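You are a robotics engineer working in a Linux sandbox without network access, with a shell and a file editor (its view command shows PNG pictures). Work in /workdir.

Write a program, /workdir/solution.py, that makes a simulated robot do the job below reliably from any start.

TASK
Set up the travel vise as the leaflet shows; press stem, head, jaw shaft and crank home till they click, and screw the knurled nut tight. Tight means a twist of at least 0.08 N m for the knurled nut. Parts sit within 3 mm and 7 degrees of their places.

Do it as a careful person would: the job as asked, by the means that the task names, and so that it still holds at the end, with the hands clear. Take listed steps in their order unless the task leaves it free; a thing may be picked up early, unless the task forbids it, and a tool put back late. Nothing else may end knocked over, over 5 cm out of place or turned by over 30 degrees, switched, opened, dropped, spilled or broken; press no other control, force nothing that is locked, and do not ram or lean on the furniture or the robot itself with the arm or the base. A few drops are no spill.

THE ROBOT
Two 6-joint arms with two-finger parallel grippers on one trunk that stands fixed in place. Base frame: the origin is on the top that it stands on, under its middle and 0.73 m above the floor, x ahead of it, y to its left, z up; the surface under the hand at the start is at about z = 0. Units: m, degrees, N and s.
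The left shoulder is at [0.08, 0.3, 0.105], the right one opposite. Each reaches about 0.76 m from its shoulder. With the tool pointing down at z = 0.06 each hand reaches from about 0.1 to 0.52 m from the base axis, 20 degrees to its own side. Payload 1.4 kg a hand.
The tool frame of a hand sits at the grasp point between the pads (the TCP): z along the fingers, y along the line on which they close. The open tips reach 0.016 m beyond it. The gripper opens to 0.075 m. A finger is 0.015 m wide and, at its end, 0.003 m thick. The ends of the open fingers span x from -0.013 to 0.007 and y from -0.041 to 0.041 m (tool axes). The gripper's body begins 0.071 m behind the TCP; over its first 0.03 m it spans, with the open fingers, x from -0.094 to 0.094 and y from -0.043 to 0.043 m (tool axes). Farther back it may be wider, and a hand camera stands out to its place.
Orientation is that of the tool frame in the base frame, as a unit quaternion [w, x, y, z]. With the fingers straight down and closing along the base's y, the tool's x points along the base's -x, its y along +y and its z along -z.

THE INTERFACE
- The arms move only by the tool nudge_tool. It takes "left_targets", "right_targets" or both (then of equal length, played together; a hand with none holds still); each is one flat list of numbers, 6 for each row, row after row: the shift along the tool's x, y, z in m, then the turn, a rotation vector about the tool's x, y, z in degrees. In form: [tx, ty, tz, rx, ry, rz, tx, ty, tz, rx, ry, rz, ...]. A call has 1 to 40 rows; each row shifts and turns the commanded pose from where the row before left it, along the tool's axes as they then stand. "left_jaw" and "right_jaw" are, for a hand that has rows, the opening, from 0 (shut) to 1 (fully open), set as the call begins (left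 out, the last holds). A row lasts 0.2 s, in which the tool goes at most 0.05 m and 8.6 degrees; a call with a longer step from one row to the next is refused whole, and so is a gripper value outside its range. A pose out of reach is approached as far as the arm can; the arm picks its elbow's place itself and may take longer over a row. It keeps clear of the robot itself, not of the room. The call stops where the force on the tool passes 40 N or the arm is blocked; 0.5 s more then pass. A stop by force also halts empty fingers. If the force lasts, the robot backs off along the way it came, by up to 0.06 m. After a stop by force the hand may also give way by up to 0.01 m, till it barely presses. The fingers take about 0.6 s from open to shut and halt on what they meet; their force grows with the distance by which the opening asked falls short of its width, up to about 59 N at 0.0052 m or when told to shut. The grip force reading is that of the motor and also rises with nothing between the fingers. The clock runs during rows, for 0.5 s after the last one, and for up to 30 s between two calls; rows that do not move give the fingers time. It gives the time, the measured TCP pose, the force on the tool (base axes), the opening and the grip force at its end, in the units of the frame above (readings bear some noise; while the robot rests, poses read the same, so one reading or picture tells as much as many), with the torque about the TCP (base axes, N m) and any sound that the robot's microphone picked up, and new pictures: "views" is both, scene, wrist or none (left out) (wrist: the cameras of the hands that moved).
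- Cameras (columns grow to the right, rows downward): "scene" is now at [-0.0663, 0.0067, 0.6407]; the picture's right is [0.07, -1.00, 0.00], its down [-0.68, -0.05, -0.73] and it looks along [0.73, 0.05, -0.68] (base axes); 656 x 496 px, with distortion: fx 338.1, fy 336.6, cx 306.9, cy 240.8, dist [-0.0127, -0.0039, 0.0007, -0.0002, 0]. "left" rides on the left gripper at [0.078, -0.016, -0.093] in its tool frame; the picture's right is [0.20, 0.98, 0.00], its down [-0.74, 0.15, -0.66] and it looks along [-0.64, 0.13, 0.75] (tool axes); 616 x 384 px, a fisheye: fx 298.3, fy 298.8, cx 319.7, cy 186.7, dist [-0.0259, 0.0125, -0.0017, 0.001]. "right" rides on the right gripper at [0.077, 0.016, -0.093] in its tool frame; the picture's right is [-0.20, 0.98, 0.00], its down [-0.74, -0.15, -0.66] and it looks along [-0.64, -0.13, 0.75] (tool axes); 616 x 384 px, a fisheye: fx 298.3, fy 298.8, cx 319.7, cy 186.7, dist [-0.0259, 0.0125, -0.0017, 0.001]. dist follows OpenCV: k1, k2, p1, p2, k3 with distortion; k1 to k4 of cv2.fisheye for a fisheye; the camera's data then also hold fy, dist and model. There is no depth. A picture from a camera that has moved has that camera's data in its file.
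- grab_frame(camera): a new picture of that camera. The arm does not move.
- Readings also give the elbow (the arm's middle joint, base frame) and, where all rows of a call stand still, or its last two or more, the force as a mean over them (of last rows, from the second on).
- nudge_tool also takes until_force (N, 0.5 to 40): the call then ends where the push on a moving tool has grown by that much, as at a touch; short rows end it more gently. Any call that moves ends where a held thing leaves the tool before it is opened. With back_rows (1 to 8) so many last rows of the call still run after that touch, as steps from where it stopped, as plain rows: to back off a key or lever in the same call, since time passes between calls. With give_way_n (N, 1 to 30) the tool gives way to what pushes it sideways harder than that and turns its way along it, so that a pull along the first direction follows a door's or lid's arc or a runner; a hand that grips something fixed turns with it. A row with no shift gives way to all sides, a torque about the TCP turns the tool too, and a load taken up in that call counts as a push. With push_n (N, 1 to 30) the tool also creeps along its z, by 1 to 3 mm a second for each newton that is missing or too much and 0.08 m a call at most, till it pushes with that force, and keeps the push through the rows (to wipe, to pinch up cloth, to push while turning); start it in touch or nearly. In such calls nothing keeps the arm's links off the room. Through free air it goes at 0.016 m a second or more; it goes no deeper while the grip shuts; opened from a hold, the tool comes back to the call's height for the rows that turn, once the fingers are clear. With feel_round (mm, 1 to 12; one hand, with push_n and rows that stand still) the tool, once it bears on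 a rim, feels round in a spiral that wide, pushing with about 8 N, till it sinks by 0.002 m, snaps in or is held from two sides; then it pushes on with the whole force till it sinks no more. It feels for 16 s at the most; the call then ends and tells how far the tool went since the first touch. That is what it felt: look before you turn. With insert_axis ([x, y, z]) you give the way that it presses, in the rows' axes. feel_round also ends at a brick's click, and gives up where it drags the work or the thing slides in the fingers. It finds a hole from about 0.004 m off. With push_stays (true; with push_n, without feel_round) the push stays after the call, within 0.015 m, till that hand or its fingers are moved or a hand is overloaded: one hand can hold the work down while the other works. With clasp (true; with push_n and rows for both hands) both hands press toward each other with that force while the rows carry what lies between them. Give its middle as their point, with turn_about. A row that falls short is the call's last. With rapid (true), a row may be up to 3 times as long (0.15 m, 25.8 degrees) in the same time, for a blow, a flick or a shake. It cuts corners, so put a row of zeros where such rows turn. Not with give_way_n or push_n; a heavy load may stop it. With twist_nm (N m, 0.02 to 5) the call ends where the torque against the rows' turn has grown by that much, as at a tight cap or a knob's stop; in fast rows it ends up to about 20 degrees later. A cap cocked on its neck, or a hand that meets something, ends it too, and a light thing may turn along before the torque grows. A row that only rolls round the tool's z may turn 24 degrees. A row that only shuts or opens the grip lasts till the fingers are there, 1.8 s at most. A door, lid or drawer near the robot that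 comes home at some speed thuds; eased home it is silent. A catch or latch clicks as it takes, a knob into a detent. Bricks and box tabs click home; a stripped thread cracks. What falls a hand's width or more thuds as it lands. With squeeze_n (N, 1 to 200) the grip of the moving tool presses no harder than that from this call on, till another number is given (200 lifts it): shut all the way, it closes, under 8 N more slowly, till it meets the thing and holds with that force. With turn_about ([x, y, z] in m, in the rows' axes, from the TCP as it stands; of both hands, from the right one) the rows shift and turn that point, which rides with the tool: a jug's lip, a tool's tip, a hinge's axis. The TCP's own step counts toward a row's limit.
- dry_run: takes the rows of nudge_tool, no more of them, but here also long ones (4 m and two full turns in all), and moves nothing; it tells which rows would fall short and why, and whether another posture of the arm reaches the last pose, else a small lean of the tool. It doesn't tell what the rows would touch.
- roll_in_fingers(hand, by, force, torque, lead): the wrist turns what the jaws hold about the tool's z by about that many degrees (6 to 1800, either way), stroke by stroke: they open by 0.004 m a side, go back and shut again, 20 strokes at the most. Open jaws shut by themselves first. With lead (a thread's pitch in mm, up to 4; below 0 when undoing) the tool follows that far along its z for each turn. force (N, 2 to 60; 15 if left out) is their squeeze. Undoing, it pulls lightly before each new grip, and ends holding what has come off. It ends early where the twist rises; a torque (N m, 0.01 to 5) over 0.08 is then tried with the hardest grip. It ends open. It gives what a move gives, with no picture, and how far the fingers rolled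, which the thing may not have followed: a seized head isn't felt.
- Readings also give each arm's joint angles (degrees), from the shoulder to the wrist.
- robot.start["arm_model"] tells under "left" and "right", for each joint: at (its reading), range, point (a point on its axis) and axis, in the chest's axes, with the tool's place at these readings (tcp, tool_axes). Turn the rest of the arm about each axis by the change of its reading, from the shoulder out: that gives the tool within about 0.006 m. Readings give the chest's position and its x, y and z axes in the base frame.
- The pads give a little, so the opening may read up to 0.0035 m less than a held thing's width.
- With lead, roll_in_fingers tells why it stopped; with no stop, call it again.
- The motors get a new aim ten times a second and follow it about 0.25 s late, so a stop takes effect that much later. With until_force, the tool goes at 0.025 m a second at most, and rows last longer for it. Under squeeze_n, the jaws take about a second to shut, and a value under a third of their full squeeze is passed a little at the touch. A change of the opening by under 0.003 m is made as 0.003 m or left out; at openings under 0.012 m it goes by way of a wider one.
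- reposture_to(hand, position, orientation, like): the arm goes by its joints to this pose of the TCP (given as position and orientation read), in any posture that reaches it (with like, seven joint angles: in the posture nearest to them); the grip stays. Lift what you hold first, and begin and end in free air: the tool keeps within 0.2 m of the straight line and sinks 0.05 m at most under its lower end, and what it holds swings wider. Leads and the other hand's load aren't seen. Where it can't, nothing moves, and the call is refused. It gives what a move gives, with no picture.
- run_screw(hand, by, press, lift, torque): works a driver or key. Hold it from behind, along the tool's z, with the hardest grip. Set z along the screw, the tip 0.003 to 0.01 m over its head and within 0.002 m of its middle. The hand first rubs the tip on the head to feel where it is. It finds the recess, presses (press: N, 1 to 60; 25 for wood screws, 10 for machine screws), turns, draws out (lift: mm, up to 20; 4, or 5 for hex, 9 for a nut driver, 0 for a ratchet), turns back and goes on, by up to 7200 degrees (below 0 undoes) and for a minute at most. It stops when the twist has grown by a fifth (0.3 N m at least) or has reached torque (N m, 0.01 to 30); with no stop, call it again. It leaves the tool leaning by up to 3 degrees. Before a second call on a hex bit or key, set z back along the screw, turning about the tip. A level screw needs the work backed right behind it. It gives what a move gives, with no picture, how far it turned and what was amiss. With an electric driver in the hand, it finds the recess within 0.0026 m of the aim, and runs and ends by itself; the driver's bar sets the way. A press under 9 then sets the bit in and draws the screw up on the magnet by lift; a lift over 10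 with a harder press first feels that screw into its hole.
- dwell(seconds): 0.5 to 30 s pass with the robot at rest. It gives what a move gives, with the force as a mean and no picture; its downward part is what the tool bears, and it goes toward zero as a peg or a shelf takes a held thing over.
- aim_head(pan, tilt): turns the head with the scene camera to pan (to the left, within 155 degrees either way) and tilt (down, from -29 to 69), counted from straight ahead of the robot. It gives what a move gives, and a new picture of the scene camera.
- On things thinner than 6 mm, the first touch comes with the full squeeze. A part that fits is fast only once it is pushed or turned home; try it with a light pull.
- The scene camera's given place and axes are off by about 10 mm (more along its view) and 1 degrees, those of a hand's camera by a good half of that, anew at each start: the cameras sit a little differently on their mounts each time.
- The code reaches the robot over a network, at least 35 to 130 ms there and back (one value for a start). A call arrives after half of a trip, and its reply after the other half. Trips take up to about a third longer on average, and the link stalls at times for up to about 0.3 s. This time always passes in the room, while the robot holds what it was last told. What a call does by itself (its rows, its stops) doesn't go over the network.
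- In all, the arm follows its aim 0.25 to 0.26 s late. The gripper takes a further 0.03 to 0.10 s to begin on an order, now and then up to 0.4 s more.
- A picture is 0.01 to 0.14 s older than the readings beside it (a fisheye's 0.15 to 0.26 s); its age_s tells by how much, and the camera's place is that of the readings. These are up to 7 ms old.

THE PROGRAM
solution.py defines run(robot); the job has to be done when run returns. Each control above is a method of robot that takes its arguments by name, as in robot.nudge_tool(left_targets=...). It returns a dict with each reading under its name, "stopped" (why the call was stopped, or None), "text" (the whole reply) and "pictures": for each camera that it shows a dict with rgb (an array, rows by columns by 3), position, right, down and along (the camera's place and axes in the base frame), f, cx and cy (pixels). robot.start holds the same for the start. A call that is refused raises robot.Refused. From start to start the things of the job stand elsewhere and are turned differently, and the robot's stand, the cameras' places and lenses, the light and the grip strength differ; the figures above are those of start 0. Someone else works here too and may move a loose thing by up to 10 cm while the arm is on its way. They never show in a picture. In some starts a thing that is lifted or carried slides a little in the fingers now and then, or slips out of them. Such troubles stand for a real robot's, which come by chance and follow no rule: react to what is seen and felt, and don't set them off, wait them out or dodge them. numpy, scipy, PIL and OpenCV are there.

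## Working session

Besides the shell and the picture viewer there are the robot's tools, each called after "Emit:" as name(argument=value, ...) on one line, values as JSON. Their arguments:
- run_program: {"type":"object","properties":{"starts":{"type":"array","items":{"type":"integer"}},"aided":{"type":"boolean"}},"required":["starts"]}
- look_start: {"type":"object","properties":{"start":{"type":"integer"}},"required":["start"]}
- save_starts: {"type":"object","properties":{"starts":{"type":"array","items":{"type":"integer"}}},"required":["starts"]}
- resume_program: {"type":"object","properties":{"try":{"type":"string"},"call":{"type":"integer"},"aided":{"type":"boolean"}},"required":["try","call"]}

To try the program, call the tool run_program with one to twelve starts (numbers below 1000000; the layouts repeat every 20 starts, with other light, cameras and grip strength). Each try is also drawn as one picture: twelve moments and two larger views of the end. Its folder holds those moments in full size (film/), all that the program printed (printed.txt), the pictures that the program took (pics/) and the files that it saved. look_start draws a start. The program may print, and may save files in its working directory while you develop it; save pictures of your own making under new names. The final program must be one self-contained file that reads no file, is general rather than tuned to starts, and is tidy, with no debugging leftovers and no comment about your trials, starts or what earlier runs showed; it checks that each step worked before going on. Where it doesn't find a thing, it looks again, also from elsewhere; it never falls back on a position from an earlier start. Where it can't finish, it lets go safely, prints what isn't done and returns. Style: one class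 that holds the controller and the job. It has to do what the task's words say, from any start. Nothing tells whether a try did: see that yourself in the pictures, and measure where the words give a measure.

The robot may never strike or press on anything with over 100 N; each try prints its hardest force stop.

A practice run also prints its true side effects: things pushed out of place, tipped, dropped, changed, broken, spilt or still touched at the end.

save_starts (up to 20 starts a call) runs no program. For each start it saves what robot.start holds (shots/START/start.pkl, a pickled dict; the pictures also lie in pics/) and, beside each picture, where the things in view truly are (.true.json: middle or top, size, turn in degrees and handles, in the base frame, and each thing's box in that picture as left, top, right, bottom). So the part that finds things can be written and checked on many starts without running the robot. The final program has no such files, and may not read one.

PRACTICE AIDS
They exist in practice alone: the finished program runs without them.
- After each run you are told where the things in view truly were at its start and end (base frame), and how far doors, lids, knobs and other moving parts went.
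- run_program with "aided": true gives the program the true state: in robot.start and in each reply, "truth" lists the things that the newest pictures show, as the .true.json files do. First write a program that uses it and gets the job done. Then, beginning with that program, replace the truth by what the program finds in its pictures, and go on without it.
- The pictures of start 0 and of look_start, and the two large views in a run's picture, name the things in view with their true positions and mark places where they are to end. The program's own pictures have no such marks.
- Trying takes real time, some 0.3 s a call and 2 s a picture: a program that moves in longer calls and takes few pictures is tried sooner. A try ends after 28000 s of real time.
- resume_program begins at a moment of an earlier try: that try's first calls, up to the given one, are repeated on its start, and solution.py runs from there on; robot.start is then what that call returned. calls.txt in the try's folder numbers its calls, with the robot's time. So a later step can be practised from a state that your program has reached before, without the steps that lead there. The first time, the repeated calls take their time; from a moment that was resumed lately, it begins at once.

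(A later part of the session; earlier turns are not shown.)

```bash
cd /workdir; cat src/e_find.py src/f_grips.py
```

```text
# ---------------------------------------------------------------- finding things

REGION = np.array([[0.07, -0.62], [0.68, 0.52]])


def resting(name, up):
    """A thing's model, and its pose when it rests on the table with this direction up."""
    rotation = Rotation.align_vectors([Z], [unit(np.array(up, float))])[0].as_matrix()
    return Record(shape=MODELS[name], pose=pose(rotation, -Z * (MODELS[name].corners @ rotation[2]).min()), stand=None)


def standing(name, stand):
    """The same for a thing in its stand."""
    return Record(shape=model(MODELS[name].solids + MODELS[stand].solids), pose=resting(stand, Z).pose, stand=stand)


def looks(colour, anchor, area, period, stances, knocked=()):
    """How a thing shows: a colour, a point (mm) that has it, the least area (mm2) of it there, the turn after which
    it looks the same, the ways in which it is laid out, and the ways in which it may lie after a fall."""
    return Record(colour=colour, anchor=np.array(anchor) * MM, area=area, period=period, stances=stances,
                  knocked=list(knocked))


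LOOKS = {
    'pedestal': looks(DARK, (35, 0, 8), 900, 360, [resting('pedestal', Z)]),
    'screen': looks(BLUE, (0, 0, 9), 100, 360, [resting('screen', Z)],
                    [resting('screen', (0.3, -0.9, -0.3)), resting('screen', (-0.45, 0.6, -0.65))]),
    'rest': looks(RED, (0, 0, 9), 100, 360, [resting('rest', Z)],
                  [resting('rest', (0.05, k, 0.15)) for k in (1, -1)] + [resting('rest', (0.24, 0, -1))]),
    'shaft': looks(BRASS, (35, 0, 0), 40, 360, [standing('shaft', 'cradle')], [resting('shaft', Z)]),
    'stem': looks(RED, (0, 0, 90), 10, 360, [standing('stem', 'holder')], [resting('stem', X)]),
    'head': looks(DARK, (0, 0, -5), 200, 360, [resting('head', up) for up in (Y, -Y, Z)],
                  [resting('head', up) for up in (X, -X)]),
    'crank': looks(BRASS, (-7, 0, 0), 50, 360, [resting('crank', up) for up in ((0, 1, 0.125), (0, -1, 0.125), -X)],
                   [resting('crank', (1, 0, -0.45))]),
    'sleeve': looks(BRASS, (0, 0, 18), 100, 90, [resting('sleeve', Z)], [resting('sleeve', X)]),
    'nut': looks(BRASS, (0, 0, 7), 40, 1, [resting('nut', Z)], [resting('nut', X), resting('nut', -Z)]),
}


def table_spread(world, anchor, degrees, millimetres, lean=1.5):
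    """The covariance of a thing that may turn about a point and slide on the table."""
    to_own = adjoint(shift(anchor) @ pose(world[:3, :3].T))
    return to_own @ spread([lean, lean, degrees], [millimetres, millimetres, lean]) @ to_own.T


def detect(view, camera, look, stances, others, wanted, tries=7):
    """Looks for a thing wherever its colour shows, at the places on the table that are wanted. Gives the fits,
    best first; their worth is lowered where the patch of colour reaches beyond the thing."""
    mask = maps_of(view, 0)[ORIENTATIONS + look.colour] > 0.3
    every = mask.sum() // 15000 + 1
    patches = cv2.connectedComponents(mask.astype(np.uint8))[1][mask][::every]
    rays = rays_of(view, np.argwhere(mask)[::every, ::-1].astype(float))
    keep = np.nonzero(in_picture(view, rays) & (rays @ camera[2, :3] < -0.2))[0]
    height = max(carry(stance.pose, look.anchor)[2] for stance in stances)
    keep = keep[~hidden(rays[keep] * ((height - camera[2, 3]) / (rays[keep] @ camera[2, :3]))[:, None], others)]
    rays, patches = rays[keep], patches[keep]
    back, guesses = inverse(camera), []
    for stance in stances:
        anchor = carry(stance.pose, look.anchor)
        points = carry(camera, rays * ((anchor[2] - camera[2, 3]) / (rays @ camera[2, :3]))[:, None])
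        points = points[wanted(points[:, :2])]
        cells, member = np.unique(np.floor(points[:, :2] / max(0.04, 0.12 * camera[2, 3])), axis=0, return_inverse=True)
        period = look.period if stance.pose[2, 2] > 0.9 else 360
        for cell in range(len(cells)):
            spots = points[member.ravel() == cell]
            middle = spots.mean(0)
            distance = np.linalg.norm(middle - camera[:3, 3])
            if len(spots) * every * (distance / view.focal[0]) ** 2 < look.area * MM ** 2:
                continue
            moves = np.array([np.r_[0, 0, k * DEG, spot - middle] for k in (-5, 0, 5)
                              for spot in spots[::len(spots) // 80 + 1]])
            for yaw in range(0, period, 15):
                world = shift(middle) @ turn(Z, yaw) @ shift(-anchor) @ stance.pose
                seen = outline(view, stance.shape, back @ world)
                if seen.share > 0.5 and seen.lengths.sum() > 15:
                    twists = moves @ adjoint(inverse(world) @ shift(middle)).T
                    value = scores(view, 1 if distance > 0.3 else 2, probes(view, seen, back @ world, 50), twists)
                    guesses.append((value.max(), stance, world @ from_twist(twists[value.argmax()])))
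    fits, taken = [], []
    for _, stance, world in sorted(guesses, key=lambda guess: -guess[0]):
        near = [other for other in taken if gap(other @ shift(look.anchor), world @ shift(look.anchor))[0] < 0.02]
        if len(near) > tries / 2 or any(gap(other, world)[1] < 20 for other in near):
            continue
        taken.append(world)
        covariance = table_spread(world, look.anchor, 7, 4)
        twist, _ = search(view, stance.shape, back @ world, covariance, others, particles=400)
        fit = refine(view, stance.shape, back @ world, covariance, twist, others)
        if fit is not None and fit.seen.share > 0.5:
            inside = hidden(2 * rays, [screen_of(stance.shape.solids, fit.place, 1.5 * fit.place[2, 3] / view.focal[0])])
            touched = np.isin(patches, patches[inside])
            fit.stance = stance
            shadowy = view.fisheye and look.colour == DARK
            fit.worth = quality(fit) - (0.1 if shadowy else 0.3) * (1 - inside.sum() / max(touched.sum(), 1))
            fits.append(fit)
        if len(taken) == tries:
            break
    return sorted(fits, key=lambda fit: -fit.worth)


def in_region(points):
    return ((points > REGION[0]) & (points < REGION[1])).all(-1)


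def find_leaflets(view, camera, others):
    """The poses of the boards that stand behind the parts."""
    back, shape, fits = inverse(camera), MODELS['leaflet'], []
    for x, y in itertools.product((0.47, 0.55, 0.63), np.arange(-0.4, 0.7, 0.07)):
        covariance = spread([0.7, 0.7, 2], [30, 25, 4])
        twist, value = search(view, shape, back @ shift([x, y, 0]), covariance, others, particles=300)
        if value > 0.5:
            fit = refine(view, shape, back @ shift([x, y, 0]), covariance, twist, others)
            if quality(fit) > 0.6 and fit.seen.share > 0.4:
                fits.append(fit)
    found = []
    for fit in sorted(fits, key=lambda fit: -quality(fit)):
        if all(gap(fit.place, other.place)[0] > 0.42 for other in found):
            found.append(fit)
    return found


def find_clutter(view, camera, others):
    """Obstacles for whatever else stands out from the table: a prism over each patch, as high as it can be."""
    step = 2.5 * MM
    grid = np.stack(np.meshgrid(*(np.arange(a, b, step) for a, b in REGION.T), [0], indexing='ij'), -1)[:, :, 0]
    points = carry(inverse(camera), grid)
    top = sample(cv2.GaussianBlur(view.rgb, (0, 0), 0.8), project(view, points))
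    covered = hidden(points.reshape(-1, 3), others).reshape(top.shape[:2]) | ~in_picture(view, points)
    bare = cv2.dilate(covered.astype(np.uint8), np.ones((5, 5), np.uint8)) == 0
    usual = cv2.medianBlur(top.astype(np.uint8), 41)[::12, ::12][bare[::12, ::12]]
    tones, surfaces = (np.log(colours + 15.0) @ (np.eye(3) - 0.2) for colours in (top, usual))
    odd = bare & (KDTree(surfaces).query(tones)[0] > 0.17)
    count, patches = cv2.connectedComponents(cv2.morphologyEx(odd.astype(np.uint8), cv2.MORPH_OPEN, np.ones((3, 3))))
    found = []
    for patch in (grid[patches == k] for k in range(1, count)):
        away = np.linalg.norm(patch[:, :2] - camera[:2, 3], axis=1)
        height = min(np.ptp(away) * camera[2, 3] / away.max(), 0.045)
        if 12 < len(patch) < 3000:
            found.append(([solid(np.vstack([patch, patch + height * Z]) / MM, DARK)], np.eye(4), 2 * MM))
    return found


# ---------------------------------------------------------------- grips and fits

PAD = np.array([0, 0, 9]) * MM
WIDEST = 0.075
LEANS = {'crank': 40, 'nut': 30, 'rest': 20, 'screen': 20, 'sleeve': 20, 'head': 10}
WEIGHTS = {'pedestal': 7.5, 'stem': 0.8, 'sleeve': 0.8, 'shaft': 0.8}


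def balls(solids, slacks):
    """Balls (centre, radius) that cover the solids and stand out from each by its slack (mm) at most."""
    found = []
    for s, slack in zip(solids, np.broadcast_to(slacks, len(solids)) * MM):
        low, high = s.corners.min(0), s.corners.max(0)
        step = max(slack, (np.prod(high - low) / 2500) ** (1 / 3))
        grid = np.array(list(itertools.product(*(np.linspace(a, b, int((b - a) / step) + 3) for a, b in zip(low, high)))))
        points = np.vstack([grid[depth_in([s], grid) > -1e-6], s.corners])
        radii = depth_in([s], points) + slack
        covers = cdist(points, points) <= radii[:, None]
        bare = np.ones(len(points), bool)
        while bare.any():
            best = np.argmax(covers[:, bare].sum(1))
            found.append(np.r_[points[best], radii[best]])
            bare &= ~covers[best]
    return np.array(found)


FINGER_BALLS = balls(FINGERS[1], [2, 5, 8])
LINK_BALLS = {hand: {k: balls(solids, 9 if k == 6 else 16) for k, solids in LINKS[hand].items()} for hand in LINKS}
HULLS = {name: MODELS[name].corners[ConvexHull(MODELS[name].corners).vertices] for name in LOOKS}
LOAD_BALLS = {name: balls(MODELS[name].solids, 7 if name == 'pedestal' else 3) for name in LOOKS}


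def hand_balls(hand, opening):
    finger_balls = FINGER_BALLS + [0, opening / 2, 0, 0]
    return np.vstack([LINK_BALLS[hand][6], finger_balls, finger_balls * [1, -1, 1, 1]])


def distance_to(solids, place, spheres, reach=0.06):
    """The least distance between solids and each of a stack of sets of balls, up to a reach."""
    centres, radii = carry(inverse(place), spheres[..., :3]), spheres[..., 3]
    least = np.full(radii.shape, reach)
    for s in solids:
        outside = np.maximum(s.corners.min(0) - centres, centres - s.corners.max(0))
        near = outside.max(-1) < radii + reach
        apart = np.maximum(np.linalg.norm(np.maximum(outside[near], 0), axis=1) - 1e-9, -depth_in([s], centres[near]))
        least[near] = np.minimum(least[near], apart - radii[near])
    return least.min(-1)


def grips(name, *pinches, shallow=0):
    """The tool's poses in a part's frame for pinches: a point (mm), the directions across, the width, a cost."""
    found = []
    face = np.array([(x, 0, z) for z in np.arange(-10, 16.5, 2) for x in np.linspace(7, max(0.88 * z - 18.4, -28), 9)])
    face[:, 0] = np.minimum(face[:, 0], 7) * MM
    face[:, 2] *= MM
    for point, directions, width, cost in pinches:
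        for across, sign, angle in itertools.product(directions, (1, -1), range(0, 360, 10)):
            start = Rotation.align_vectors([sign * across, Z if abs(across[2]) < 0.9 else X], [Y, Z], [1e3, 1])[0]
            tool = pose(start.as_matrix(), np.array(point) * MM) @ turn(Y, angle) @ shift(-PAD - shallow * MM * Z)
            pads = carry(tool, np.vstack([face + k * Y * width * MM / 2 for k in (1, -1)]))
            found.append((tool, width * MM, cost, depth_in(MODELS[name].solids, pads).max() < 0.6 * MM))
    poses, widths, costs, fitting = map(np.array, zip(*found))
    return Record(poses=poses[fitting], widths=widths[fitting], costs=costs[fitting])


def around(axis, first, angles):
    return [turn(axis, angle)[:3, :3] @ first for angle in angles]


LEVEL = around(Z, X, range(0, 180, 15))
GRIPS = {
    'pedestal': grips('pedestal', ((0, 0, 19), (X,), 30, 0), ((0, 0, 19), around(Z, X, (-10, 10)), 30, 0.5)),
    'stem': grips('stem', ((0, 0, 68), (X, Y), 10, 0), ((0, 0, 98), (X, Y), 10, 0.5)),
    'sleeve': grips('sleeve', ((0, 0, 22), LEVEL, 22, 0)),
    'rest': grips('rest', ((0, 0, 10.5), (Y,), 22, 0), ((0, 0, 14), (X,), 22, 2)),
    'screen': grips('screen', ((0, 0, 10.5), (Y,), 22, 0), ((0, 0, 14), (X,), 22, 2), ((85, 46.3, 52), (Y,), 3.6, 2)),
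    'head': grips('head', ((0, 0, -1), (Y,), 22, 0), ((1.5, 0, 0), (X,), 41, 0.5), shallow=1.5),
    'shaft': grips('shaft', *(((17, 0, 0) + 3.5 * up, (np.cross(up, X),), 14, 0) for up in around(X, Z, range(-30, 31, 15))),
                   ((34.6, 0, 0), (Y,), 18, 0.5)),
    'crank': grips('crank', ((-8, 0, 0), (Y,), 20, 0), ((-6.9, 0, 0), (X,), 13.8, 1),
                   *(((-6.5, 1.3 * k, -13.9), (unit(Z - 0.125 * k * Y),), 47.8, 1) for k in (1, -1)), shallow=2.5),
    'nut': grips('nut', ((0, 0, 11), LEVEL, 18, 0)),
}


def fit_on(parent, seat, way, travel, mouth, clicks=False, turns=1):
    """Where (mm) a part sits on another, the way and the travel by which it gets there, the point of it that meets
    the other first, whether it clicks, and in how many turns about its way it may sit."""
    return Record(parent=parent, seats=[shift(np.array(seat) * MM) @ turn(way, k * 360 / turns) for k in range(turns)],
                  way=way, travel=travel * MM, mouth=np.array(mouth) * MM, clicks=clicks)


FITS = {
    'stem': fit_on('pedestal', (0, 0, 10), -Z, 22, (0, 0, 0), True, 4),
    'sleeve': fit_on('pedestal', (0, 0, 32), -Z, 90, (0, 0, 0), False, 4),
    'rest': fit_on('pedestal', (0, 0, 68.5), -Z, 53.5, (0, 0, 0)),
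    'screen': fit_on('pedestal', (0, 0, 82), -Z, 40, (0, 0, 0)),
    'head': fit_on('pedestal', (0, 0, 134), -Z, 15.8, (0, 0, -27.8), True),
    'shaft': fit_on('head', (22, 0, 0), -X, 51.3, (-51.3, 0, 0), True, 24),
    'crank': fit_on('head', (-21, 0, 0), X, 8.3, (0, 0, 0), True),
    'nut': fit_on('head', (0, 0, 10.3), -Z, 7.9, (0, 0, 0), False, 12),
}
BRACING = {'shaft': Record(hand='left', part='head', width=22, lean=15),
           'crank': Record(hand='right', part='shaft', width=18, lean=55)}
STROKE, TIGHT = 140, 0.08
```

```bash
cd /workdir; sed -n 1,260p src/g_class.py
```

```text
# ---------------------------------------------------------------- the robot and the job

EYES = {'left': 'left eye', 'right': 'right eye', 'scene': 'scene eye'}
PLAY = np.radians([0.06, 0.1, 0.1, 0.15, 0.15, 0.15])
PARKED = {'left': np.radians([25, -25, 95, 75, 90, 0]), 'right': np.radians([-25, -25, 95, 75, 90, 0])}
SITE = shift([0.185, -0.06, 0]) @ turn(Z, -76)
WORK_ROOM = [box((-135, 190), (-60, 60), (0, 100), DARK)]
HOVER, LIFT, HOME, PLATE, REGRIP = 0.04, 0.03, 0.005, 0.0085, 3.0
STANDS = ('holder', 'cradle')
FLEX, STRONGEST, SURE = 0.25 * MM, 32, 0.56


class ViseBuilder:
    """Keeps a filtered picture of the arms and the parts, plans and drives the arms, and does the job.
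    A step that fails raises RuntimeError."""

    def __init__(self, robot):
        self.robot, self.now = robot, robot.start
        self.things, self.arms, self.slots = {}, {}, {}
        self.covariance = np.zeros((0, 0))
        self.random = np.random.default_rng(0)
        self.clutter, self.misleading, self.done, self.fumbled = [], [], [], set()
        self.site, self.helper, self.steady_aim, self.move, self.clicked = SITE, None, None, None, set()
        self.penalties = {name: np.zeros((len(HANDS), len(grips.poses))) for name, grips in GRIPS.items()}
        for hand in HANDS:
            data = robot.start['arm_model'][hand]
            base = (np.array(robot.start['chest position']) + data['point'][0]) * [1, 1, 0]
            q = angles_for(base, self.tool_reading(hand))
            lens = view_of(robot.start['pictures'][hand])
            self.arms[hand] = Record(base=base, limits=np.radians(data['range'])[JOINTS].T, q=q, aim=q, trim=np.zeros(6),
                                     offset=np.zeros(6), play=np.zeros(6), opening=WIDEST, burden=0, lens=lens,
                                     trail=[])
            self.reset((hand, 'offset'), np.diag(np.radians([0.5, 0.6, 0.7, 2.2, 2.2, 2.2]) ** 2))
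            self.reset((hand, 'play'), np.diag(PLAY ** 2))
            mount = inverse(self.tool_reading(hand)) @ lens.read
            self.attach(EYES[hand], hand, mount, spread(0.35, [3.5, 3.5, 7]))

    # ------------------------------------------------------------ what is known

    def tool_reading(self, hand):
        rotation = Rotation.from_quat(np.roll(self.now[hand + '_orientation'], -1)).as_matrix()
        return pose(rotation, self.now[hand + '_position'])

    def reset(self, key, covariance):
        """Gives six states of the filter a new covariance, tied to no others."""
        if key not in self.slots:
            self.slots[key] = slice(len(self.covariance), len(self.covariance) + 6)
            self.covariance = np.pad(self.covariance, (0, 6))
        slot = self.slots[key]
        self.covariance[slot], self.covariance[:, slot] = 0, 0
        self.covariance[slot, slot] = covariance

    def attach(self, name, parent, local, covariance):
        self.things[name] = Record(parent=parent, local=local, rough=False)
        self.reset(name, covariance)

    def angles(self, hand):
        arm = self.arms[hand]
        return arm.q + arm.offset + arm.play

    def world(self, name):
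        if name is None:
            return np.eye(4)
        if name in HANDS:
            return tool_at(self.arms[name].base, self.angles(name))
        return self.world(self.things[name].parent) @ self.things[name].local

    def sensitivity(self, name):
        """How the filter's states move a thing, as a twist in the base frame."""
        if name in self.things:
            rows = self.sensitivity(self.things[name].parent)
            rows[:, self.slots[name]] = adjoint(self.world(name))
            return rows
        rows = np.zeros((6, len(self.covariance)))
        if name in HANDS:
            for kind in ('offset', 'play'):
                rows[:, self.slots[name, kind]] = jacobian(self.arms[name].base, self.angles(name))
        return rows

    def relative(self, name, frame):
        """How the filter's states move a thing against a frame, as a twist in its own."""
        return adjoint(inverse(self.world(name))) @ (self.sensitivity(name) - self.sensitivity(frame))

    def doubt(self, name, frame):
        rows = self.relative(name, frame)
        return rows @ self.covariance @ rows.T

    def update(self, rows, information, pull):
        """The filter's step for a measurement in information form."""
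        cross = self.covariance @ rows.T
        gain = cross @ np.linalg.inv(np.eye(6) + information @ rows @ cross)
        change = gain @ pull
        self.covariance -= gain @ information @ cross.T
        self.covariance = (self.covariance + self.covariance.T) / 2
        for key, thing in self.things.items():
            thing.local = thing.local @ from_twist(change[self.slots[key]])
        for hand, arm in self.arms.items():
            arm.offset = arm.offset + change[self.slots[hand, 'offset']]
            arm.play = arm.play + change[self.slots[hand, 'play']]

    def absorb(self, name, eye, fit):
        """Takes a fit into the filter, trusting it no further than the models are exact."""
        twist = to_twist(inverse(self.world(name)) @ self.world(eye) @ fit.place)
        middle = np.average(fit.seen.points, axis=0, weights=fit.seen.weights)
        toward = inverse(fit.place)[:3, 3] - middle
        distance, size = np.linalg.norm(toward), np.linalg.norm(fit.seen.points - middle, axis=1).mean()
        floor = spread(0.1 + 0.4 * MM * distance / size / DEG / 0.1, 0.8 * distance)
        floor[3:, 3:] += np.outer(toward, toward) * (0.002 + 0.15 * MM / size) ** 2
        floor = adjoint(shift(middle)) @ floor @ adjoint(shift(middle)).T
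        soften = np.linalg.inv(np.eye(6) + fit.information @ floor)
        self.update(self.relative(name, eye), soften @ fit.information, soften @ (fit.information @ twist + fit.pull))

    def lay(self, name, world, degrees, millimetres):
        """Notes that a part rests on the table, in the stance that is nearest to a pose."""
        look = LOOKS[name]
        stance = max(look.stances + look.knocked, key=lambda stance: stance.pose[2, :3] @ world[2, :3])
        level = turn(Z, heading(world @ inverse(stance.pose))) @ stance.pose
        level[:2, 3] += (carry(world, look.anchor) - carry(level, look.anchor))[:2]
        level[2, 3] += self.ground(carry(level, MODELS[name].middle)[None, :2])[0] if name in self.fumbled else 0
        lean = 0.2 if abs(stance.pose[2, 2]) > 0.99 or name == 'head' else 1.5
        covariance = table_spread(level, look.anchor, degrees, millimetres, lean)
        if stance.stand and stance.stand not in self.things:
            self.attach(stance.stand, None, level, covariance)
            self.attach(name, stance.stand, np.eye(4), spread(0.4, 0.5))
        else:
            self.attach(name, None, level, covariance)

    def ground(self, points):
        """The height on which a fallen part rests at each of these places: the table's, or the pedestal's."""
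        if 'pedestal' not in self.done or 'pedestal' not in self.things:
            return np.zeros(len(points))
        own = carry(inverse(self.world('pedestal')), np.c_[points, np.full(len(points), PLATE / 2)])
        return PLATE * (depth_in(MODELS['pedestal'].solids, own) > 0)

    def forget(self, name):
        """Drops what is known of a part, and of the stand that it is in."""
        parent = self.things.pop(name).parent
        if parent in STANDS:
            del self.things[parent]

    def loosen(self, name, covariance):
        self.covariance[self.slots[name], self.slots[name]] += covariance

    def held(self, hand):
        return next((name for name in LOOKS if name in self.things and self.things[name].parent == hand), None)

    def rough(self, name):
        """Whether a thing, or what stands in it, has been seen only from afar."""
        return any(thing.rough for key, thing in self.things.items() if name in (key, thing.parent))

    def bodies(self):
        return [name for name in self.things if name not in EYES.values() and self.located(name)]

    def located(self, name):
        return name in (None, *HANDS) or name in self.things and self.located(self.things[name].parent)

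    def shape(self, name):
        return MODELS[name.split()[0]]

    def arm_solids(self, hand):
        frames = chain(self.arms[hand].base, self.angles(hand))
        return [(solids, frames[k]) for k, solids in LINKS[hand].items()] + [
            (FINGERS[side], frames[6] @ shift(side * Y * self.arms[hand].opening / 2)) for side in (1, -1)]

    # ------------------------------------------------------------ seeing

    def picture(self, camera):
        return view_of(self.robot.grab_frame(camera=camera)['pictures'][camera])

    def screens(self, camera, target=None, eye=None):
        """All that may hide a thing from a camera."""
        back = inverse(self.world(EYES[camera]) if eye is None else eye)
        found = [screen_of(MAST, back, 5 * MM)] if camera == 'scene' else []
        for hand in HANDS:
            solids = self.arm_solids(hand)
            if hand == camera:
                own = inverse(self.things[EYES[hand]].local) @ inverse(self.world(hand))
                found += [screen_of(s[:1] if s is LINKS[hand][6] else s, own @ at, 0.7 * MM) for s, at in solids[-3:]]
            else:
                found += [screen_of(s, back @ at, (6 if camera == 'scene' else 2) * MM) for s, at in solids]
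        return found + [screen_of(self.shape(name).solids, back @ self.world(name),
                                  3 * MM if camera == 'scene' and target not in self.things else -0.3 * MM)
                        for name in self.bodies() if name != target
                        and not (name in STANDS and target in self.things and self.things[target].rough)]

    def track(self, view, camera, name):
        """Fits a known thing. True if it is there, False if it should show and doesn't, None if it is out of sight."""
        eye, shape, others = EYES[camera], self.shape(name), self.screens(camera, name)
        prior = inverse(self.world(eye)) @ self.world(name)
        seen = outline(view, shape, prior, others)
        if seen.weights.sum() < 50 or seen.share < 0.2:
            return None
        parent, extra = self.things[name].parent, np.zeros((6, 6))
        covariance = self.doubt(name, eye) + spread(0.3, 0.4)
        fit = match(view, shape, prior, covariance, others)
        if quality(fit) < 0.78 and name in LOOKS and parent in (None, *HANDS):
            pads = adjoint(inverse(self.things[name].local) @ shift(PAD))
            loose = (pads @ spread([6, 8, 4], [4, 1, 4]) @ pads.T if parent else
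                     table_spread(self.world(name), LOOKS[name].anchor, 8, 6, 0.2))
            moved = match(view, shape, prior, covariance + loose, others)
            if quality(moved) > max(quality(fit) + 0.06, SURE + 0.04):
                fit, extra = moved, loose
        if quality(fit) < SURE:
            return False if seen.share > 0.5 else None
        self.loosen(name, extra)
        self.absorb(name, eye, fit)
        return True

    def look(self, camera, *first, view=None):
        """Takes a picture and fits all that is known and near. Gives the picture, with what was seen in it."""
        view = view or self.picture(camera)
        eye = self.world(EYES[camera])[:3, 3]
        near = [name for name in self.bodies() if name in LOOKS and not self.rough(name)
                and (camera == 'scene' or np.linalg.norm(self.world(name)[:3, 3] - eye) < 0.3)]
        near.sort(key=lambda name: -self.shape(name).radius)
        view.seen = {name: self.track(view, camera, name) for name in dict.fromkeys([*first, *near])}
        return view

    def calibrate(self, hand):
        """Finds how the hand's camera sits from how it sees the open fingers."""
        view, eye = self.arms[hand].lens, EYES[hand]
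        shape, prior = open_fingers(self.now[hand + '_gripper_width']), inverse(self.things[eye].local)
        fit = match(view, shape, prior, self.doubt(hand, eye), particles=2500)
        if quality(fit) > SURE:
            self.absorb(hand, eye, fit)

    def spot(self, view, camera, name, around=None, reach=1.0, knocked=False):
        """Looks for a part all over a picture, or around a place, and notes where it is."""
        def wanted(points):
            chosen = in_region(points) if around is None else np.linalg.norm(points - around[:2], axis=1) < reach
            chosen &= (self.ground(points) == height) | (not knocked)
            for place in [place for wrong, place in self.misleading if wrong == name]:
                chosen &= np.linalg.norm(points - place[:2], axis=1) > 0.025
            return chosen
        look, eye, known = LOOKS[name], EYES[camera], self.things.get(name)
        stances = [stance for stance in look.stances if stance.stand not in self.things or known and known.parent]
        fits = []
        for height in (0, PLATE)[:1 + knocked]:
            fits += detect(view, shift(-height * Z) @ self.world(eye), look, stances + knocked * look.knocked,
                           self.screens(camera, name), wanted, 12 if knocked else 8)
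        fit = max(fits, key=lambda fit: fit.worth, default=None)
        if not fit or fit.worth < (0.5 if camera == 'scene' else SURE):
            return False
        fit.world = self.world(eye) @ fit.place
        if not known or np.greater(gap(self.world(name), fit.world), (0.03, 12)).any():
            if known:
                self.forget(name)
            self.lay(name, fit.world, 20, 30)
            spots = carry(fit.world, fit.stance.shape.spots) * [1, 1, 0] + 2 * MM * Z
            self.clutter = [item for item in self.clutter if (depth_in(item[0], spots) > 0).mean() < 0.15]
        self.absorb(name, eye, fit)
        self.things[name].rough = np.linalg.norm(fit.place[:3, 3]) > 0.27
        if self.things[name].rough:
            self.loosen(self.things[name].parent or name, table_spread(fit.world, look.anchor, 3, 2, 0.1))
        return True

    def overview(self):
        """Parks the arms and finds the leaflets and the parts from above."""
        for hand in HANDS:
            self.calibrate(hand)
```

```bash
cd /workdir; sed -n 261,520p src/g_class.py; cat src/h_plan.py
```

```text
        rise = {hand: [arm.q, arm.q + np.radians([0, -15, 0, 0, 0, 0]), PARKED[hand]] for hand, arm in self.arms.items()}
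        self.drive({hand: self.rows_along(hand, path) for hand, path in rise.items()})
        view = view_of(self.robot.aim_head(pan=0, tilt=52)['pictures']['scene'])
        self.attach(EYES['scene'], None, view.read, spread(0.5, [5, 5, 10]))
        for k, fit in enumerate(find_leaflets(view, view.read, self.screens('scene'))):
            world = view.read @ fit.place
            level = shift(world[:3, 3] * [1, 1, 0]) @ turn(Z, heading(world))
            self.attach(f'leaflet {k}', None, level, spread([0.2, 0.5, 3], [30, 30, 1]))
            self.absorb(f'leaflet {k}', EYES['scene'], fit)
        for name in LOOKS:
            self.spot(view, 'scene', name)
        self.clutter = find_clutter(view, self.world(EYES['scene']), self.screens('scene'))

    # ------------------------------------------------------------ driving

    def drive(self, paths, **options):
        """Sends the arms through commanded joint angles, one row for each, or more where a step is too long."""
        paths = {hand: self.spaced(hand, path) for hand, path in paths.items()}
        count = max(map(len, paths.values()))
        for first in range(0, count, 40):
            rows, parts = {}, {}
            for hand, path in paths.items():
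                arm = self.arms[hand]
                parts[hand] = [arm.aim] + [path[min(k, len(path) - 1)] for k in range(first, min(first + 40, count))]
                tools = tool_at(arm.base, np.array(parts[hand]))
                twists = np.array([to_twist(inverse(a) @ b) for a, b in zip(tools, tools[1:])])
                rows[hand + '_targets'] = np.c_[twists[:, 3:], twists[:, :3] / DEG].ravel().tolist()
            self.note(self.robot.nudge_tool(**rows, **options))
            for hand, part in parts.items():
                self.arms[hand].aim = part[-1]
            if self.now['stopped'] or 'out of reach' in self.now['text']:
                for hand in paths:
                    self.arms[hand].aim, self.arms[hand].trim = self.arms[hand].q, np.zeros(6)
                raise RuntimeError(self.now['stopped'] or 'a pose was out of reach')

    def spaced(self, hand, path):
        arm, rows = self.arms[hand], []
        for a, b in zip([arm.aim, *path], path):
            size = np.max(np.divide(gap(tool_at(arm.base, a), tool_at(arm.base, b)), (0.049, 8.5)))
            rows += list(np.linspace(a, b, 2 if size < 1 else int(2 * size) + 2)[1:])
        return rows

    def note(self, reply):
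        """Takes in the readings. The joints' play is drawn anew as far as they have moved. Along its shaft, the vise
        goes with a hand that steadies it."""
        if self.steady_aim is not None:
            before, self.now = carry(self.tool_reading(self.helper), PAD), reply
            vise = self.things['pedestal']
            vise.local = vise.local @ shift(X * (vise.local[:3, 0] @ (carry(self.tool_reading(self.helper), PAD) - before)))
        self.now = reply
        if re.search('heard:.*(snap|click)', reply['text']):
            self.clicked.update(filter(None, map(self.held, HANDS)))
        for hand, arm in self.arms.items():
            q, slot = angles_for(arm.base, self.tool_reading(hand)), self.slots[hand, 'play']
            kept = np.exp(-np.abs(q - arm.q).max() / (12 * DEG))
            self.covariance[slot] *= kept
            self.covariance[:, slot] *= kept
            self.covariance[slot, slot] += (1 - kept ** 2) * np.diag(PLAY ** 2)
            arm.q, arm.play, arm.opening = q, arm.play * kept, reply[hand + '_gripper_width']
        for name in self.bodies():
            self.loosen(name, spread(0.02, 0.02))

    def rows_along(self, hand, corners, pace=1.0):
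        """Rows through corners in joint space, slow at the ends of each stretch."""
        rows = []
        for a, b in zip(corners, corners[1:]):
            tools = tool_at(self.arms[hand].base, np.linspace(a, b, 21))
            steps = np.array([gap(s, t) for s, t in zip(tools, tools[1:])]).max(0) * 20
            count = int(max(steps[0] / 0.045, steps[1] / 8, np.abs(b - a).max() / (10 * DEG)) / pace * 1.3) + 2
            t = np.arange(1, count + 1) / count
            rows += list(a + np.outer(t - 0.28 * np.sin(2 * np.pi * t) / (2 * np.pi), b - a)) + [b]
        return rows

    def give(self, hand, q, force, point):
        """The angles by which the soft joints give under a force at a point of the tool."""
        base = self.arms[hand].base
        return jacobian(base, q).T @ np.r_[np.cross(carry(tool_at(base, q), point), force), force] / STIFFNESS

    def command(self, hand, q):
        """The command that brings the joints to these angles with the load that the hand bears."""
        arm, name = self.arms[hand], self.held(hand)
        sag = self.give(hand, q, -arm.burden * Z, carry(self.things[name].local, MODELS[name].middle)) if name else 0
        return q - arm.offset - arm.play + arm.trim - sag

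    def command_for(self, hand, tool):
        return self.command(hand, angles_for(self.arms[hand].base, tool))

    def line(self, hand, tool, step=0.012):
        """Rows that take the tool straight to a pose."""
        arm = self.arms[hand]
        start, end = tool_at(arm.base, np.array([arm.aim, self.command_for(hand, tool)]))
        twist = to_twist(inverse(start) @ end)
        count = int(max(np.linalg.norm(twist[3:]) / step, np.linalg.norm(twist[:3]) / (5 * DEG))) + 1
        return angles_for(arm.base, np.array([start @ from_twist(twist * (k + 1) / count) for k in range(count)]))

    def glide(self, hand, tool, step=0.012, gain=0.5):
        """Goes straight to a pose, and trims the next command by a share of the miss. Gives the miss, as a twist."""
        arm = self.arms[hand]
        self.drive({hand: self.line(hand, tool, step)})
        arm.trim = arm.trim + gain * (angles_for(arm.base, tool) - self.angles(hand))
        return to_twist(inverse(tool) @ self.world(hand))

    def settle(self, hand, tool, within=0.8 * MM, tries=6):
        for k in range(tries):
            miss = self.glide(hand, tool, gain=0.7 if k < 2 else 0.5)
            if np.linalg.norm(miss[3:]) < within and np.linalg.norm(miss[:3]) < 700 * within * DEG:
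                return

    def set_jaw(self, hand, opening, **options):
        self.drive({hand: [self.arms[hand].aim]}, **{hand + '_jaw': min(opening / WIDEST, 1.0)}, **options)

    # ------------------------------------------------------------ planning

    def obstacles(self, hand, skip=()):
        """Solids that an arm has to keep clear of, each with its pose and an extra margin."""
        found = [(self.shape(name).solids, self.world(name), 6 * MM if self.rough(name) or ' ' in name else 0)
                 for name in self.bodies() if name not in skip and self.things[name].parent != hand]
        other = other_hand(hand)
        if other not in skip:
            found += [(solids, place, 15 * MM if self.steady_aim is None else 4 * MM) for solids, place in self.arm_solids(other)]
        return found + [(MAST, np.eye(4), 10 * MM)]

    def clearance(self, hand, q, opening, obstacles, load=None, floor=0):
        """How far an arm stays from the table, the obstacles and itself, for each of a stack of joint angles.
        A load is a part's name and its pose in the hand; the table counts as lower by the floor."""
        frames = chain(self.arms[hand].base, q)
        sets = {**LINK_BALLS[hand], 6: hand_balls(hand, opening)}
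        if load:
            sets[6] = np.vstack([sets[6], np.c_[carry(load[1], LOAD_BALLS[load[0]][:, :3]), LOAD_BALLS[load[0]][:, 3]]])
        spheres = {k: np.concatenate([b[:, :3] @ frames[:, k, :3, :3].transpose(0, 2, 1) + frames[:, k, None, :3, 3],
                                      np.broadcast_to(b[:, 3:], (len(q), len(b), 1))], -1) for k, b in sets.items()}
        moving = np.concatenate([spheres[k] for k in (1, 2, 3, 6)], 1)
        least = (moving[..., 2] - moving[..., 3]).min(1) + floor
        for solids, place, margin in obstacles:
            corners = carry(place, np.vstack([s.corners for s in solids]))
            reach = moving[..., 3:] + margin + 0.03
            near = ((moving[..., :3] > corners.min(0) - reach) & (moving[..., :3] < corners.max(0) + reach)).all(-1)
            if near.any():
                apart = distance_to(solids, place, moving[near][:, None], margin + 0.03) - margin
                np.minimum.at(least, np.nonzero(near)[0], apart)
        for k in (0, 1):
            own = (spheres[6][..., :3] - frames[:, k, None, :3, 3]) @ frames[:, k, :3, :3]
            apart = distance_to(LINKS[hand][k], np.eye(4), np.concatenate([own, spheres[6][..., 3:]], -1), 0.05)
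            least = np.minimum(least, apart - 10 * MM)
        wrist = np.linalg.norm(frames[:, 5, :2, 3] - self.arms[hand].base[:2], axis=1)
        return np.minimum(np.minimum(least, wrist - 0.04), 0.03)

    def strain(self, hand, tools):
        """A cost for each of a stack of tool poses: it grows near the joints' ends and where the hand's body is low."""
        arm = self.arms[hand]
        q = angles_for(arm.base, tools) - arm.offset
        room = np.minimum(q - arm.limits[0], arm.limits[1] - q) / DEG
        room[..., 2] = np.minimum(room[..., 2], q[..., 2] / DEG - 22)
        corners = np.vstack([s.corners for s in LINKS[hand][6]])
        lowest = (tools[..., 2, :3] @ corners.T).min(-1) + tools[..., 2, 3]
        wrist = np.linalg.norm(tools[..., :2, 3] - tools[..., :2, :3] @ TIP - arm.base[:2], axis=-1)
        cost = (ramp(room, 22, 0) ** 2).sum(-1) + 1.5 * ramp(lowest, 0.055, 0.01) + 2 * ramp(wrist, 0.14, 0.07)
        return np.where((room.min(-1) > 2.5) & (lowest > 0.012) & (wrist > 0.07), cost, np.inf)

    def load(self, hand):
        name = self.held(hand)
        return name and (name, self.things[name].local)

    def route(self, hand, goal, opening, margin=0.016):
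        """Corners in joint space of a clear way to the goal: straight, by raised places, or found by random trees."""
        arm, obstacles, load = self.arms[hand], self.obstacles(hand) + self.clutter, self.load(hand)
        ends = np.array([self.angles(hand), goal])
        places, rooms = tool_at(arm.base, ends)[:, :3, 3], self.clearance(hand, ends, opening, obstacles, load)
        known, bounds = {}, arm.limits + np.radians([[4, 4, 25, 4, 12, 4], [-4, -4, -4, -4, -12, -4]])
        if rooms[1] < -3 * MM:
            return None

        def clear(a, b):
            key = a.tobytes(), b.tobytes()
            if key not in known:
                q = np.linspace(a, b, int(np.abs(b - a).max() / (3 * DEG)) + 4)
                away = np.linalg.norm(tool_at(arm.base, q)[:, None, :3, 3] - places, axis=2)
                needed = np.minimum((rooms - 2 * MM + 0.15 * away).min(1), margin)
                known[key] = all((self.clearance(hand, q[k::3], opening, obstacles, load) >= needed[k::3]).all()
                                 for k in range(3))
            return known[key]

        def raised(q):
            tool = tool_at(arm.base, q)
            tools = np.array([shift(up * Z) @ tool @ shift(-back * Z)
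                              for up, back in ((0.04, 0), (0, 0.05), (0.09, 0), (0, 0.11), (0.07, 0.06), (0.16, 0))])
            options = [*angles_for(arm.base, tools), *(q - np.radians([0, k, 0, 0, 0, 0]) for k in (15, 30))]
            return [[q]] + [[q, option] for option in np.clip(options, *bounds)]

        def length(path):
            return sum(np.abs((b - a) * [1, 1, 1, 0.6, 0.6, 0.4]).max() + 0.15 for a, b in zip(path, path[1:]))

        def passes(path):
            legs = list(zip(path, path[1:]))
            return all(clear(a, b) for a, b in legs[:1] + legs[::-1])

        trees = [raised(q) for q in ends]
        trees[0] += [[ends[0], *arm.trail[:k + 1]] for k in range(len(arm.trail))]
        path = next(filter(passes, sorted((a + b[::-1] for a, b in itertools.product(*trees)), key=length)), None)
        trees = path or [list(filter(passes, tree)) for tree in trees]
        for k in range(0 if path else 600):
            middle = (ends[k % 2], ends.mean(0), PARKED[hand])[k % 3]
            target = np.clip(middle + self.random.normal(size=6) * 30 * DEG, *bounds)
            branch = min(trees[k % 2], key=lambda branch: np.linalg.norm(branch[-1] - target))
            q = branch[-1] + (target - branch[-1]) * min(self.random.uniform(0.1, 0.9) / np.linalg.norm(target - branch[-1]), 1)
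            if clear(branch[-1], q):
                trees[k % 2].append(branch + [q])
                facing = min(trees[1 - k % 2], key=lambda branch: np.linalg.norm(branch[-1] - q))
                if clear(q, facing[-1]):
                    path = (branch + [q] + facing[::-1])[::1 - 2 * (k % 2)]
                    break
        corners = path and path[:1]
        while path and len(path) > 1:
            path = path[next((k for k in range(len(path) - 1, 1, -1) if clear(path[0], path[k])), 1):]
            corners.append(path[0])
        return corners

    def way_to(self, hand, goal, opening):
        """A route, or None; the other arm is parked first if it is idle and in the way."""
        other, widest = other_hand(hand), max(self.arms[hand].opening, opening or 0)
        idle = goal is not PARKED[hand] and not self.held(other) and other != self.helper
        crowd = [(solids, place, 0.04) for solids, place in self.arm_solids(other)]
        path = None
        if not idle or self.clearance(hand, goal[None], widest, crowd, self.load(hand), floor=1) > 0.02:
            path = self.route(hand, goal, widest)
        if path is None and idle:
            self.park(other)
            path = self.route(hand, goal, widest)
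        return path or self.route(hand, goal, widest, 0.005)

    def follow(self, hand, path, opening):
        arm = self.arms[hand]
        corners = [arm.aim] + [np.clip(self.command(hand, q), *(arm.limits + [[DEG], [-DEG]])) for q in path[1:]]
        arm.trail = path[-2::-1]
        jaw = {} if opening is None else {hand + '_jaw': min(opening / WIDEST, 1.0)}
        self.drive({hand: self.rows_along(hand, corners, 0.6 if self.held(hand) else 0.9)}, **jaw)

    def travel(self, hand, goal, opening=None):
        """Takes an arm to joint angles, or its tool to a pose."""
        path = self.way_to(hand, angles_for(self.arms[hand].base, goal) if goal.ndim == 2 else goal, opening)
        if path is None:
            raise RuntimeError(f'the {hand} arm found no clear way')
        self.follow(hand, path, opening)

    def park(self, hand):
        if np.abs(self.angles(hand) - PARKED[hand]).max() > 8 * DEG:
            self.travel(hand, PARKED[hand])


    def upright(self, hand, tool):
        """A pose, leaned outward about the TCP as far as the wrist needs it to be."""
        arm = self.arms[hand]
        normal = unit(np.cross(Z, tool[:3, 3] - arm.base))
        for degrees in range(0, 60, 2):
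            leaned = pose(turn(normal, -degrees)[:3, :3] @ tool[:3, :3], tool[:3, 3])
            if (angles_for(arm.base, leaned) - arm.offset)[3] < arm.limits[1][3] - 3 * DEG:
                return leaned
        return tool

    def aim_camera(self, hand, points, name=None, distance=0.18, slope=0.8, across=0 * X):
        """Brings a hand's camera to where it sees points, looking down by the sine of a slope and across a direction.
        False if there is no such place."""
        arm, mount, middle = self.arms[hand], self.things[EYES[hand]].local, points.mean(0)
        swing = np.arctan2(*(middle - arm.base)[1::-1])
        angles = np.radians(list(itertools.product(range(60, 200, 10), range(-60, 61, 15), range(-90, 91, 30))))
        tools = np.tile(np.eye(4), (len(angles), 1, 1))
        tools[:, :3, :3] = (rotations(Z, swing) @ rotations(Y, angles[:, 0]) @ rotations(X, angles[:, 1])
                            @ rotations(Z, angles[:, 2]))
        sight = unit(np.array([-0.38, -0.09 * np.sign(mount[1, 3]), 0.92]))
        tools[:, :3, 3] = middle - tools[:, :3, :3] @ (mount[:3, 3] + distance * sight)
        q, sights = angles_for(arm.base, tools), tools[:, :3, :3] @ sight
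        costs = self.strain(hand, tools) + 0.2 * np.abs(q - arm.q).sum(1) + 3 * ramp(np.abs(q[:, 0]), 1.4, 2.2)
        costs += 4 * np.abs(sights[:, 2] + slope) + 3 * (unit(sights[:, :2]) @ unit(across[:2])) ** 4
        obstacles, options = self.obstacles(hand) + self.clutter, [(np.inf, None)] * 3
        for k in np.argsort(costs)[:200]:
            if costs[k] < options[2][0] and self.clearance(hand, q[k:k + 1], WIDEST, obstacles) > 0.02:
                eye = tools[k] @ mount
                seen = carry(inverse(eye), points)
                lost = hidden(seen, self.screens(hand, name, eye)) | ~in_picture(arm.lens, seen)
                options = sorted(options + [(costs[k] + 6 * lost.mean(), k)], key=lambda option: option[0])
        for cost, k in options[:3]:
            path = cost < np.inf and self.way_to(hand, q[k], WIDEST)
            if path:
                self.follow(hand, path, WIDEST)
                return True
        return False

    def seats(self, name):
        """The poses in which a part may sit in the vise."""
        if name == 'pedestal':
            return [self.site]
        fit = FITS[name]
        parent = self.world(fit.parent) if fit.parent in self.done else self.seats(fit.parent)[0]
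        return [parent @ seat for seat in fit.seats]

    def room_on_table(self, name, places, keep_site_free=True):
        """How far a part at each of these poses is from all else on the table."""
        shape = LOAD_BALLS[name]
        spheres = np.concatenate([shape[:, :3] @ places[:, :3, :3].transpose(0, 2, 1) + places[:, None, :3, 3],
                                  np.broadcast_to(shape[:, 3:], (len(places), len(shape), 1))], -1)
        solids = [(self.shape(other).solids, self.world(other)) for other in self.bodies()
                  if other != name and self.things[other].parent not in HANDS]
        solids += [item[:2] for item in self.clutter] + [(MAST, np.eye(4))] + keep_site_free * [(WORK_ROOM, self.site)]
        solids += [(LINKS[hand][0], shift(arm.base)) for hand, arm in self.arms.items()]
        return np.min([distance_to(*item, spheres, 0.04) for item in solids], axis=0)

    def stages(self, name):
        """Free poses on the table at which a part can be set down, with a cost for being near other things."""
        look, middle = LOOKS[name], MODELS[name].middle
        stances = look.stances if look.stances[0].stand is None else look.knocked
        places = np.array([shift([x, y, 0]) @ turn(Z, yaw) @ shift(-carry(stance.pose, middle) * [1, 1, 0]) @ stance.pose
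                           for x in np.arange(0.17, 0.43, 0.05) for y in np.arange(-0.25, 0.21, 0.05)
                           for stance in stances for yaw in range(0, look.period if stance.pose[2, 2] > 0.9 else 360, 30)])
        room = self.room_on_table(name, places)
        chosen = np.argsort(self.random.uniform(0, 0.004, len(room)) - room)[:300]
        chosen = chosen[room[chosen] > 0.012]
        return places[chosen], ramp(room[chosen], 0.04, 0.01)

    def passable(self, name, hand, k, tool, back, more=()):
        """The opening with which the hand can take or leave a part at a tool pose, or None. It carries it as far as
        back, and keeps clear of some more obstacles."""
        grips, base = GRIPS[name], self.arms[hand].base
        obstacles = self.obstacles(hand, (name, other_hand(hand))) + self.clutter + list(more)
        q = angles_for(base, np.array([shift(t * back) @ tool for t in (0, 0.3, 0.6, 1)]))
        if self.clearance(hand, q, grips.widths[k], obstacles).min() < -1 * MM:
            return None
        q = angles_for(base, np.array([self.upright(hand, tool @ shift(-t * HOVER * Z)) for t in (0, 0.3, 0.6, 1)]))
        obstacles.append((MODELS[name].solids, tool @ inverse(grips.poses[k]), 0))
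        for extra, needed in ((0.024, 3 * MM), (0.016, 1 * MM), (0.012, -1 * MM)):
            rooms = self.clearance(hand, q, min(grips.widths[k] + extra, WIDEST), obstacles, floor=needed + 1 * MM)
            if rooms.min() > needed and rooms[-1] > 4 * MM:
                return min(grips.widths[k] + extra, WIDEST)
        return None

    def grip_costs(self, name, tools, back):
        """The cost of each hand for tool poses (by place and grip) from which it moves back by a vector."""
        tips = tools[..., 2, 3] + 0.016 * tools[..., 2, 2] - np.abs(tools[..., 2, 1]) * (GRIPS[name].widths / 2 + 0.008)
        low = np.where(tips - 5 * MM * np.abs(tools[..., 2, 0]) + 2 * MM * tools[..., 2, 0] < 1.5 * MM, np.inf, 0)
        return np.stack([low + self.strain(hand, tools) + 0.5 * self.strain(hand, shift(back) @ tools)
                         for hand in HANDS], -2)

    def handling(self, name, places, back=LIFT * Z, lean=None):
        """The tool poses and costs of all grips on a part at these places. With a lean, the part is turned by that
        about the line of the pads and stands on an edge."""
        poses = GRIPS[name].poses
        tools = places[:, None] @ (poses @ shift(PAD) @ turn(Y, lean or 0) @ shift(-PAD))
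        if lean:
            heights = np.einsum('pki,kij->pkj', tools[..., 2, :], np.linalg.inv(poses))
            tools[..., 2, 3] -= (heights[..., :3] @ HULLS[name].T).min(-1) + heights[..., 3]
        return Record(tools=tools, back=back, costs=self.grip_costs(name, tools, back), openings={})

    def plan(self, name, aside=False):
        """The first of the cheapest moves that bring a part to its seat: the hand, the grip, the opening, and either
        the seat's number or the place on the table where it is to be gripped anew."""
        grips, fit, seats = GRIPS[name], FITS.get(name), np.array(self.seats(name))
        first = self.handling(name, self.world(name)[None])
        last = self.handling(name, seats, seats[0, :3, :3] @ -fit.way * (fit.travel + 0.012) if fit else LIFT * Z)
        first.costs += grips.costs + self.penalties[name]
        last.costs += self.fitting_costs(name, seats) + self.penalties[name]
        entered = self.entered(name)
        if entered:
            last.costs[np.argsort([gap(seat, self.world(name))[1] for seat in seats])[1:]] = np.inf
        takes, leaves = None, []

        def least(costs):
            return tuple(np.unravel_index(np.argmin(costs), costs.shape))

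        def holds(step, index):
            place, hand, k = index
            if index not in step.openings:
                step.openings[index] = self.passable(name, HANDS[hand], k, step.tools[place, k], step.back)
            if step.openings[index] is None:
                step.costs[index] = np.inf
            return step.openings[index]

        for _ in range(1200):
            held, lying = [np.minimum(last.costs.min(0), 20 if aside else np.inf)], [None]
            if takes is None and not entered and (aside or (first.costs + held[0]).min() > REGRIP + 1.5):
                stages, crowding = self.stages(name)
                takes = self.handling(name, stages)
                takes.costs += grips.costs
                for lean in range(-LEANS.get(name, 0), LEANS.get(name, 0) + 1, 10):
                    leaves.append(self.handling(name, stages, lean=lean))
                    leaves[-1].costs += crowding[:, None, None] + REGRIP + abs(lean) / 8
            if takes:
                leaving = np.minimum.reduce([leave.costs for leave in leaves])
                for _ in range(3):
                    lying.append((takes.costs + held[-1]).min((1, 2)))
                    held.append((leaving + lying[-1][:, None, None]).min(0))
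            totals = first.costs + held
            totals[0] += np.inf if aside else 0
            regrips, hand, k = least(totals)
            if totals.min() == np.inf:
                break
            steps = [(first, (0, hand, k))]
            for left in range(regrips, 0, -1):
                index = (np.argmin(leaving[:, hand, k] + lying[left]), hand, k)
                hand, k = least(takes.costs[index[0]] + held[left - 1])
                steps += [(min(leaves, key=lambda leave: leave.costs[index]), index), (takes, (index[0], hand, k))]
            steps.append((last, (np.argmin(last.costs[:, hand, k]), hand, k)))
            if all([holds(*step) for step in steps[:2 if aside else None]]):
                step, (place, hand, k) = steps[1]
                return Record(name=name, hand=HANDS[hand], grip=k, opening=holds(*steps[0]),
                              seat=place if step is last else None,
                              place=step.tools[place, k] @ inverse(grips.poses[k]), cost=totals.min())
        raise RuntimeError(f'no grip on the {name} was found')

    def fitting_costs(self, name, seats):
        """What speaks against each grip for putting a part in its seat: a finger that is in the way, a hand that leaves
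        no room for the bracing one, or a wrist that can't turn the nut to and fro."""
        poses = GRIPS[name].poses
        costs = np.zeros((len(seats), 2, len(poses)))
        if name in FITS:
            costs[..., np.abs(poses[:, :3, 1] @ FITS[name].way) > 0.9] = np.inf
        if name in BRACING:
            lean, least = np.arcsin(np.clip(poses[:, :3, 2] @ FITS[name].way, -1, 1)) / DEG, BRACING[name].lean
            costs += np.where(lean < least, np.inf, ramp(lean, least + 15, least))
            costs += 3 * np.abs((seats[:, None] @ poses)[:, None, :, 2, 1])
            costs[:, HANDS.index(BRACING[name].hand)] = np.inf
        if name == 'nut':
            costs += np.where(poses[:, 2, 2] > -0.92, np.inf, 0)
            for angle in (-STROKE / 2, STROKE / 2):
                costs += self.handling(name, seats @ turn(Z, angle), FITS[name].travel * Z).costs
        return costs
```

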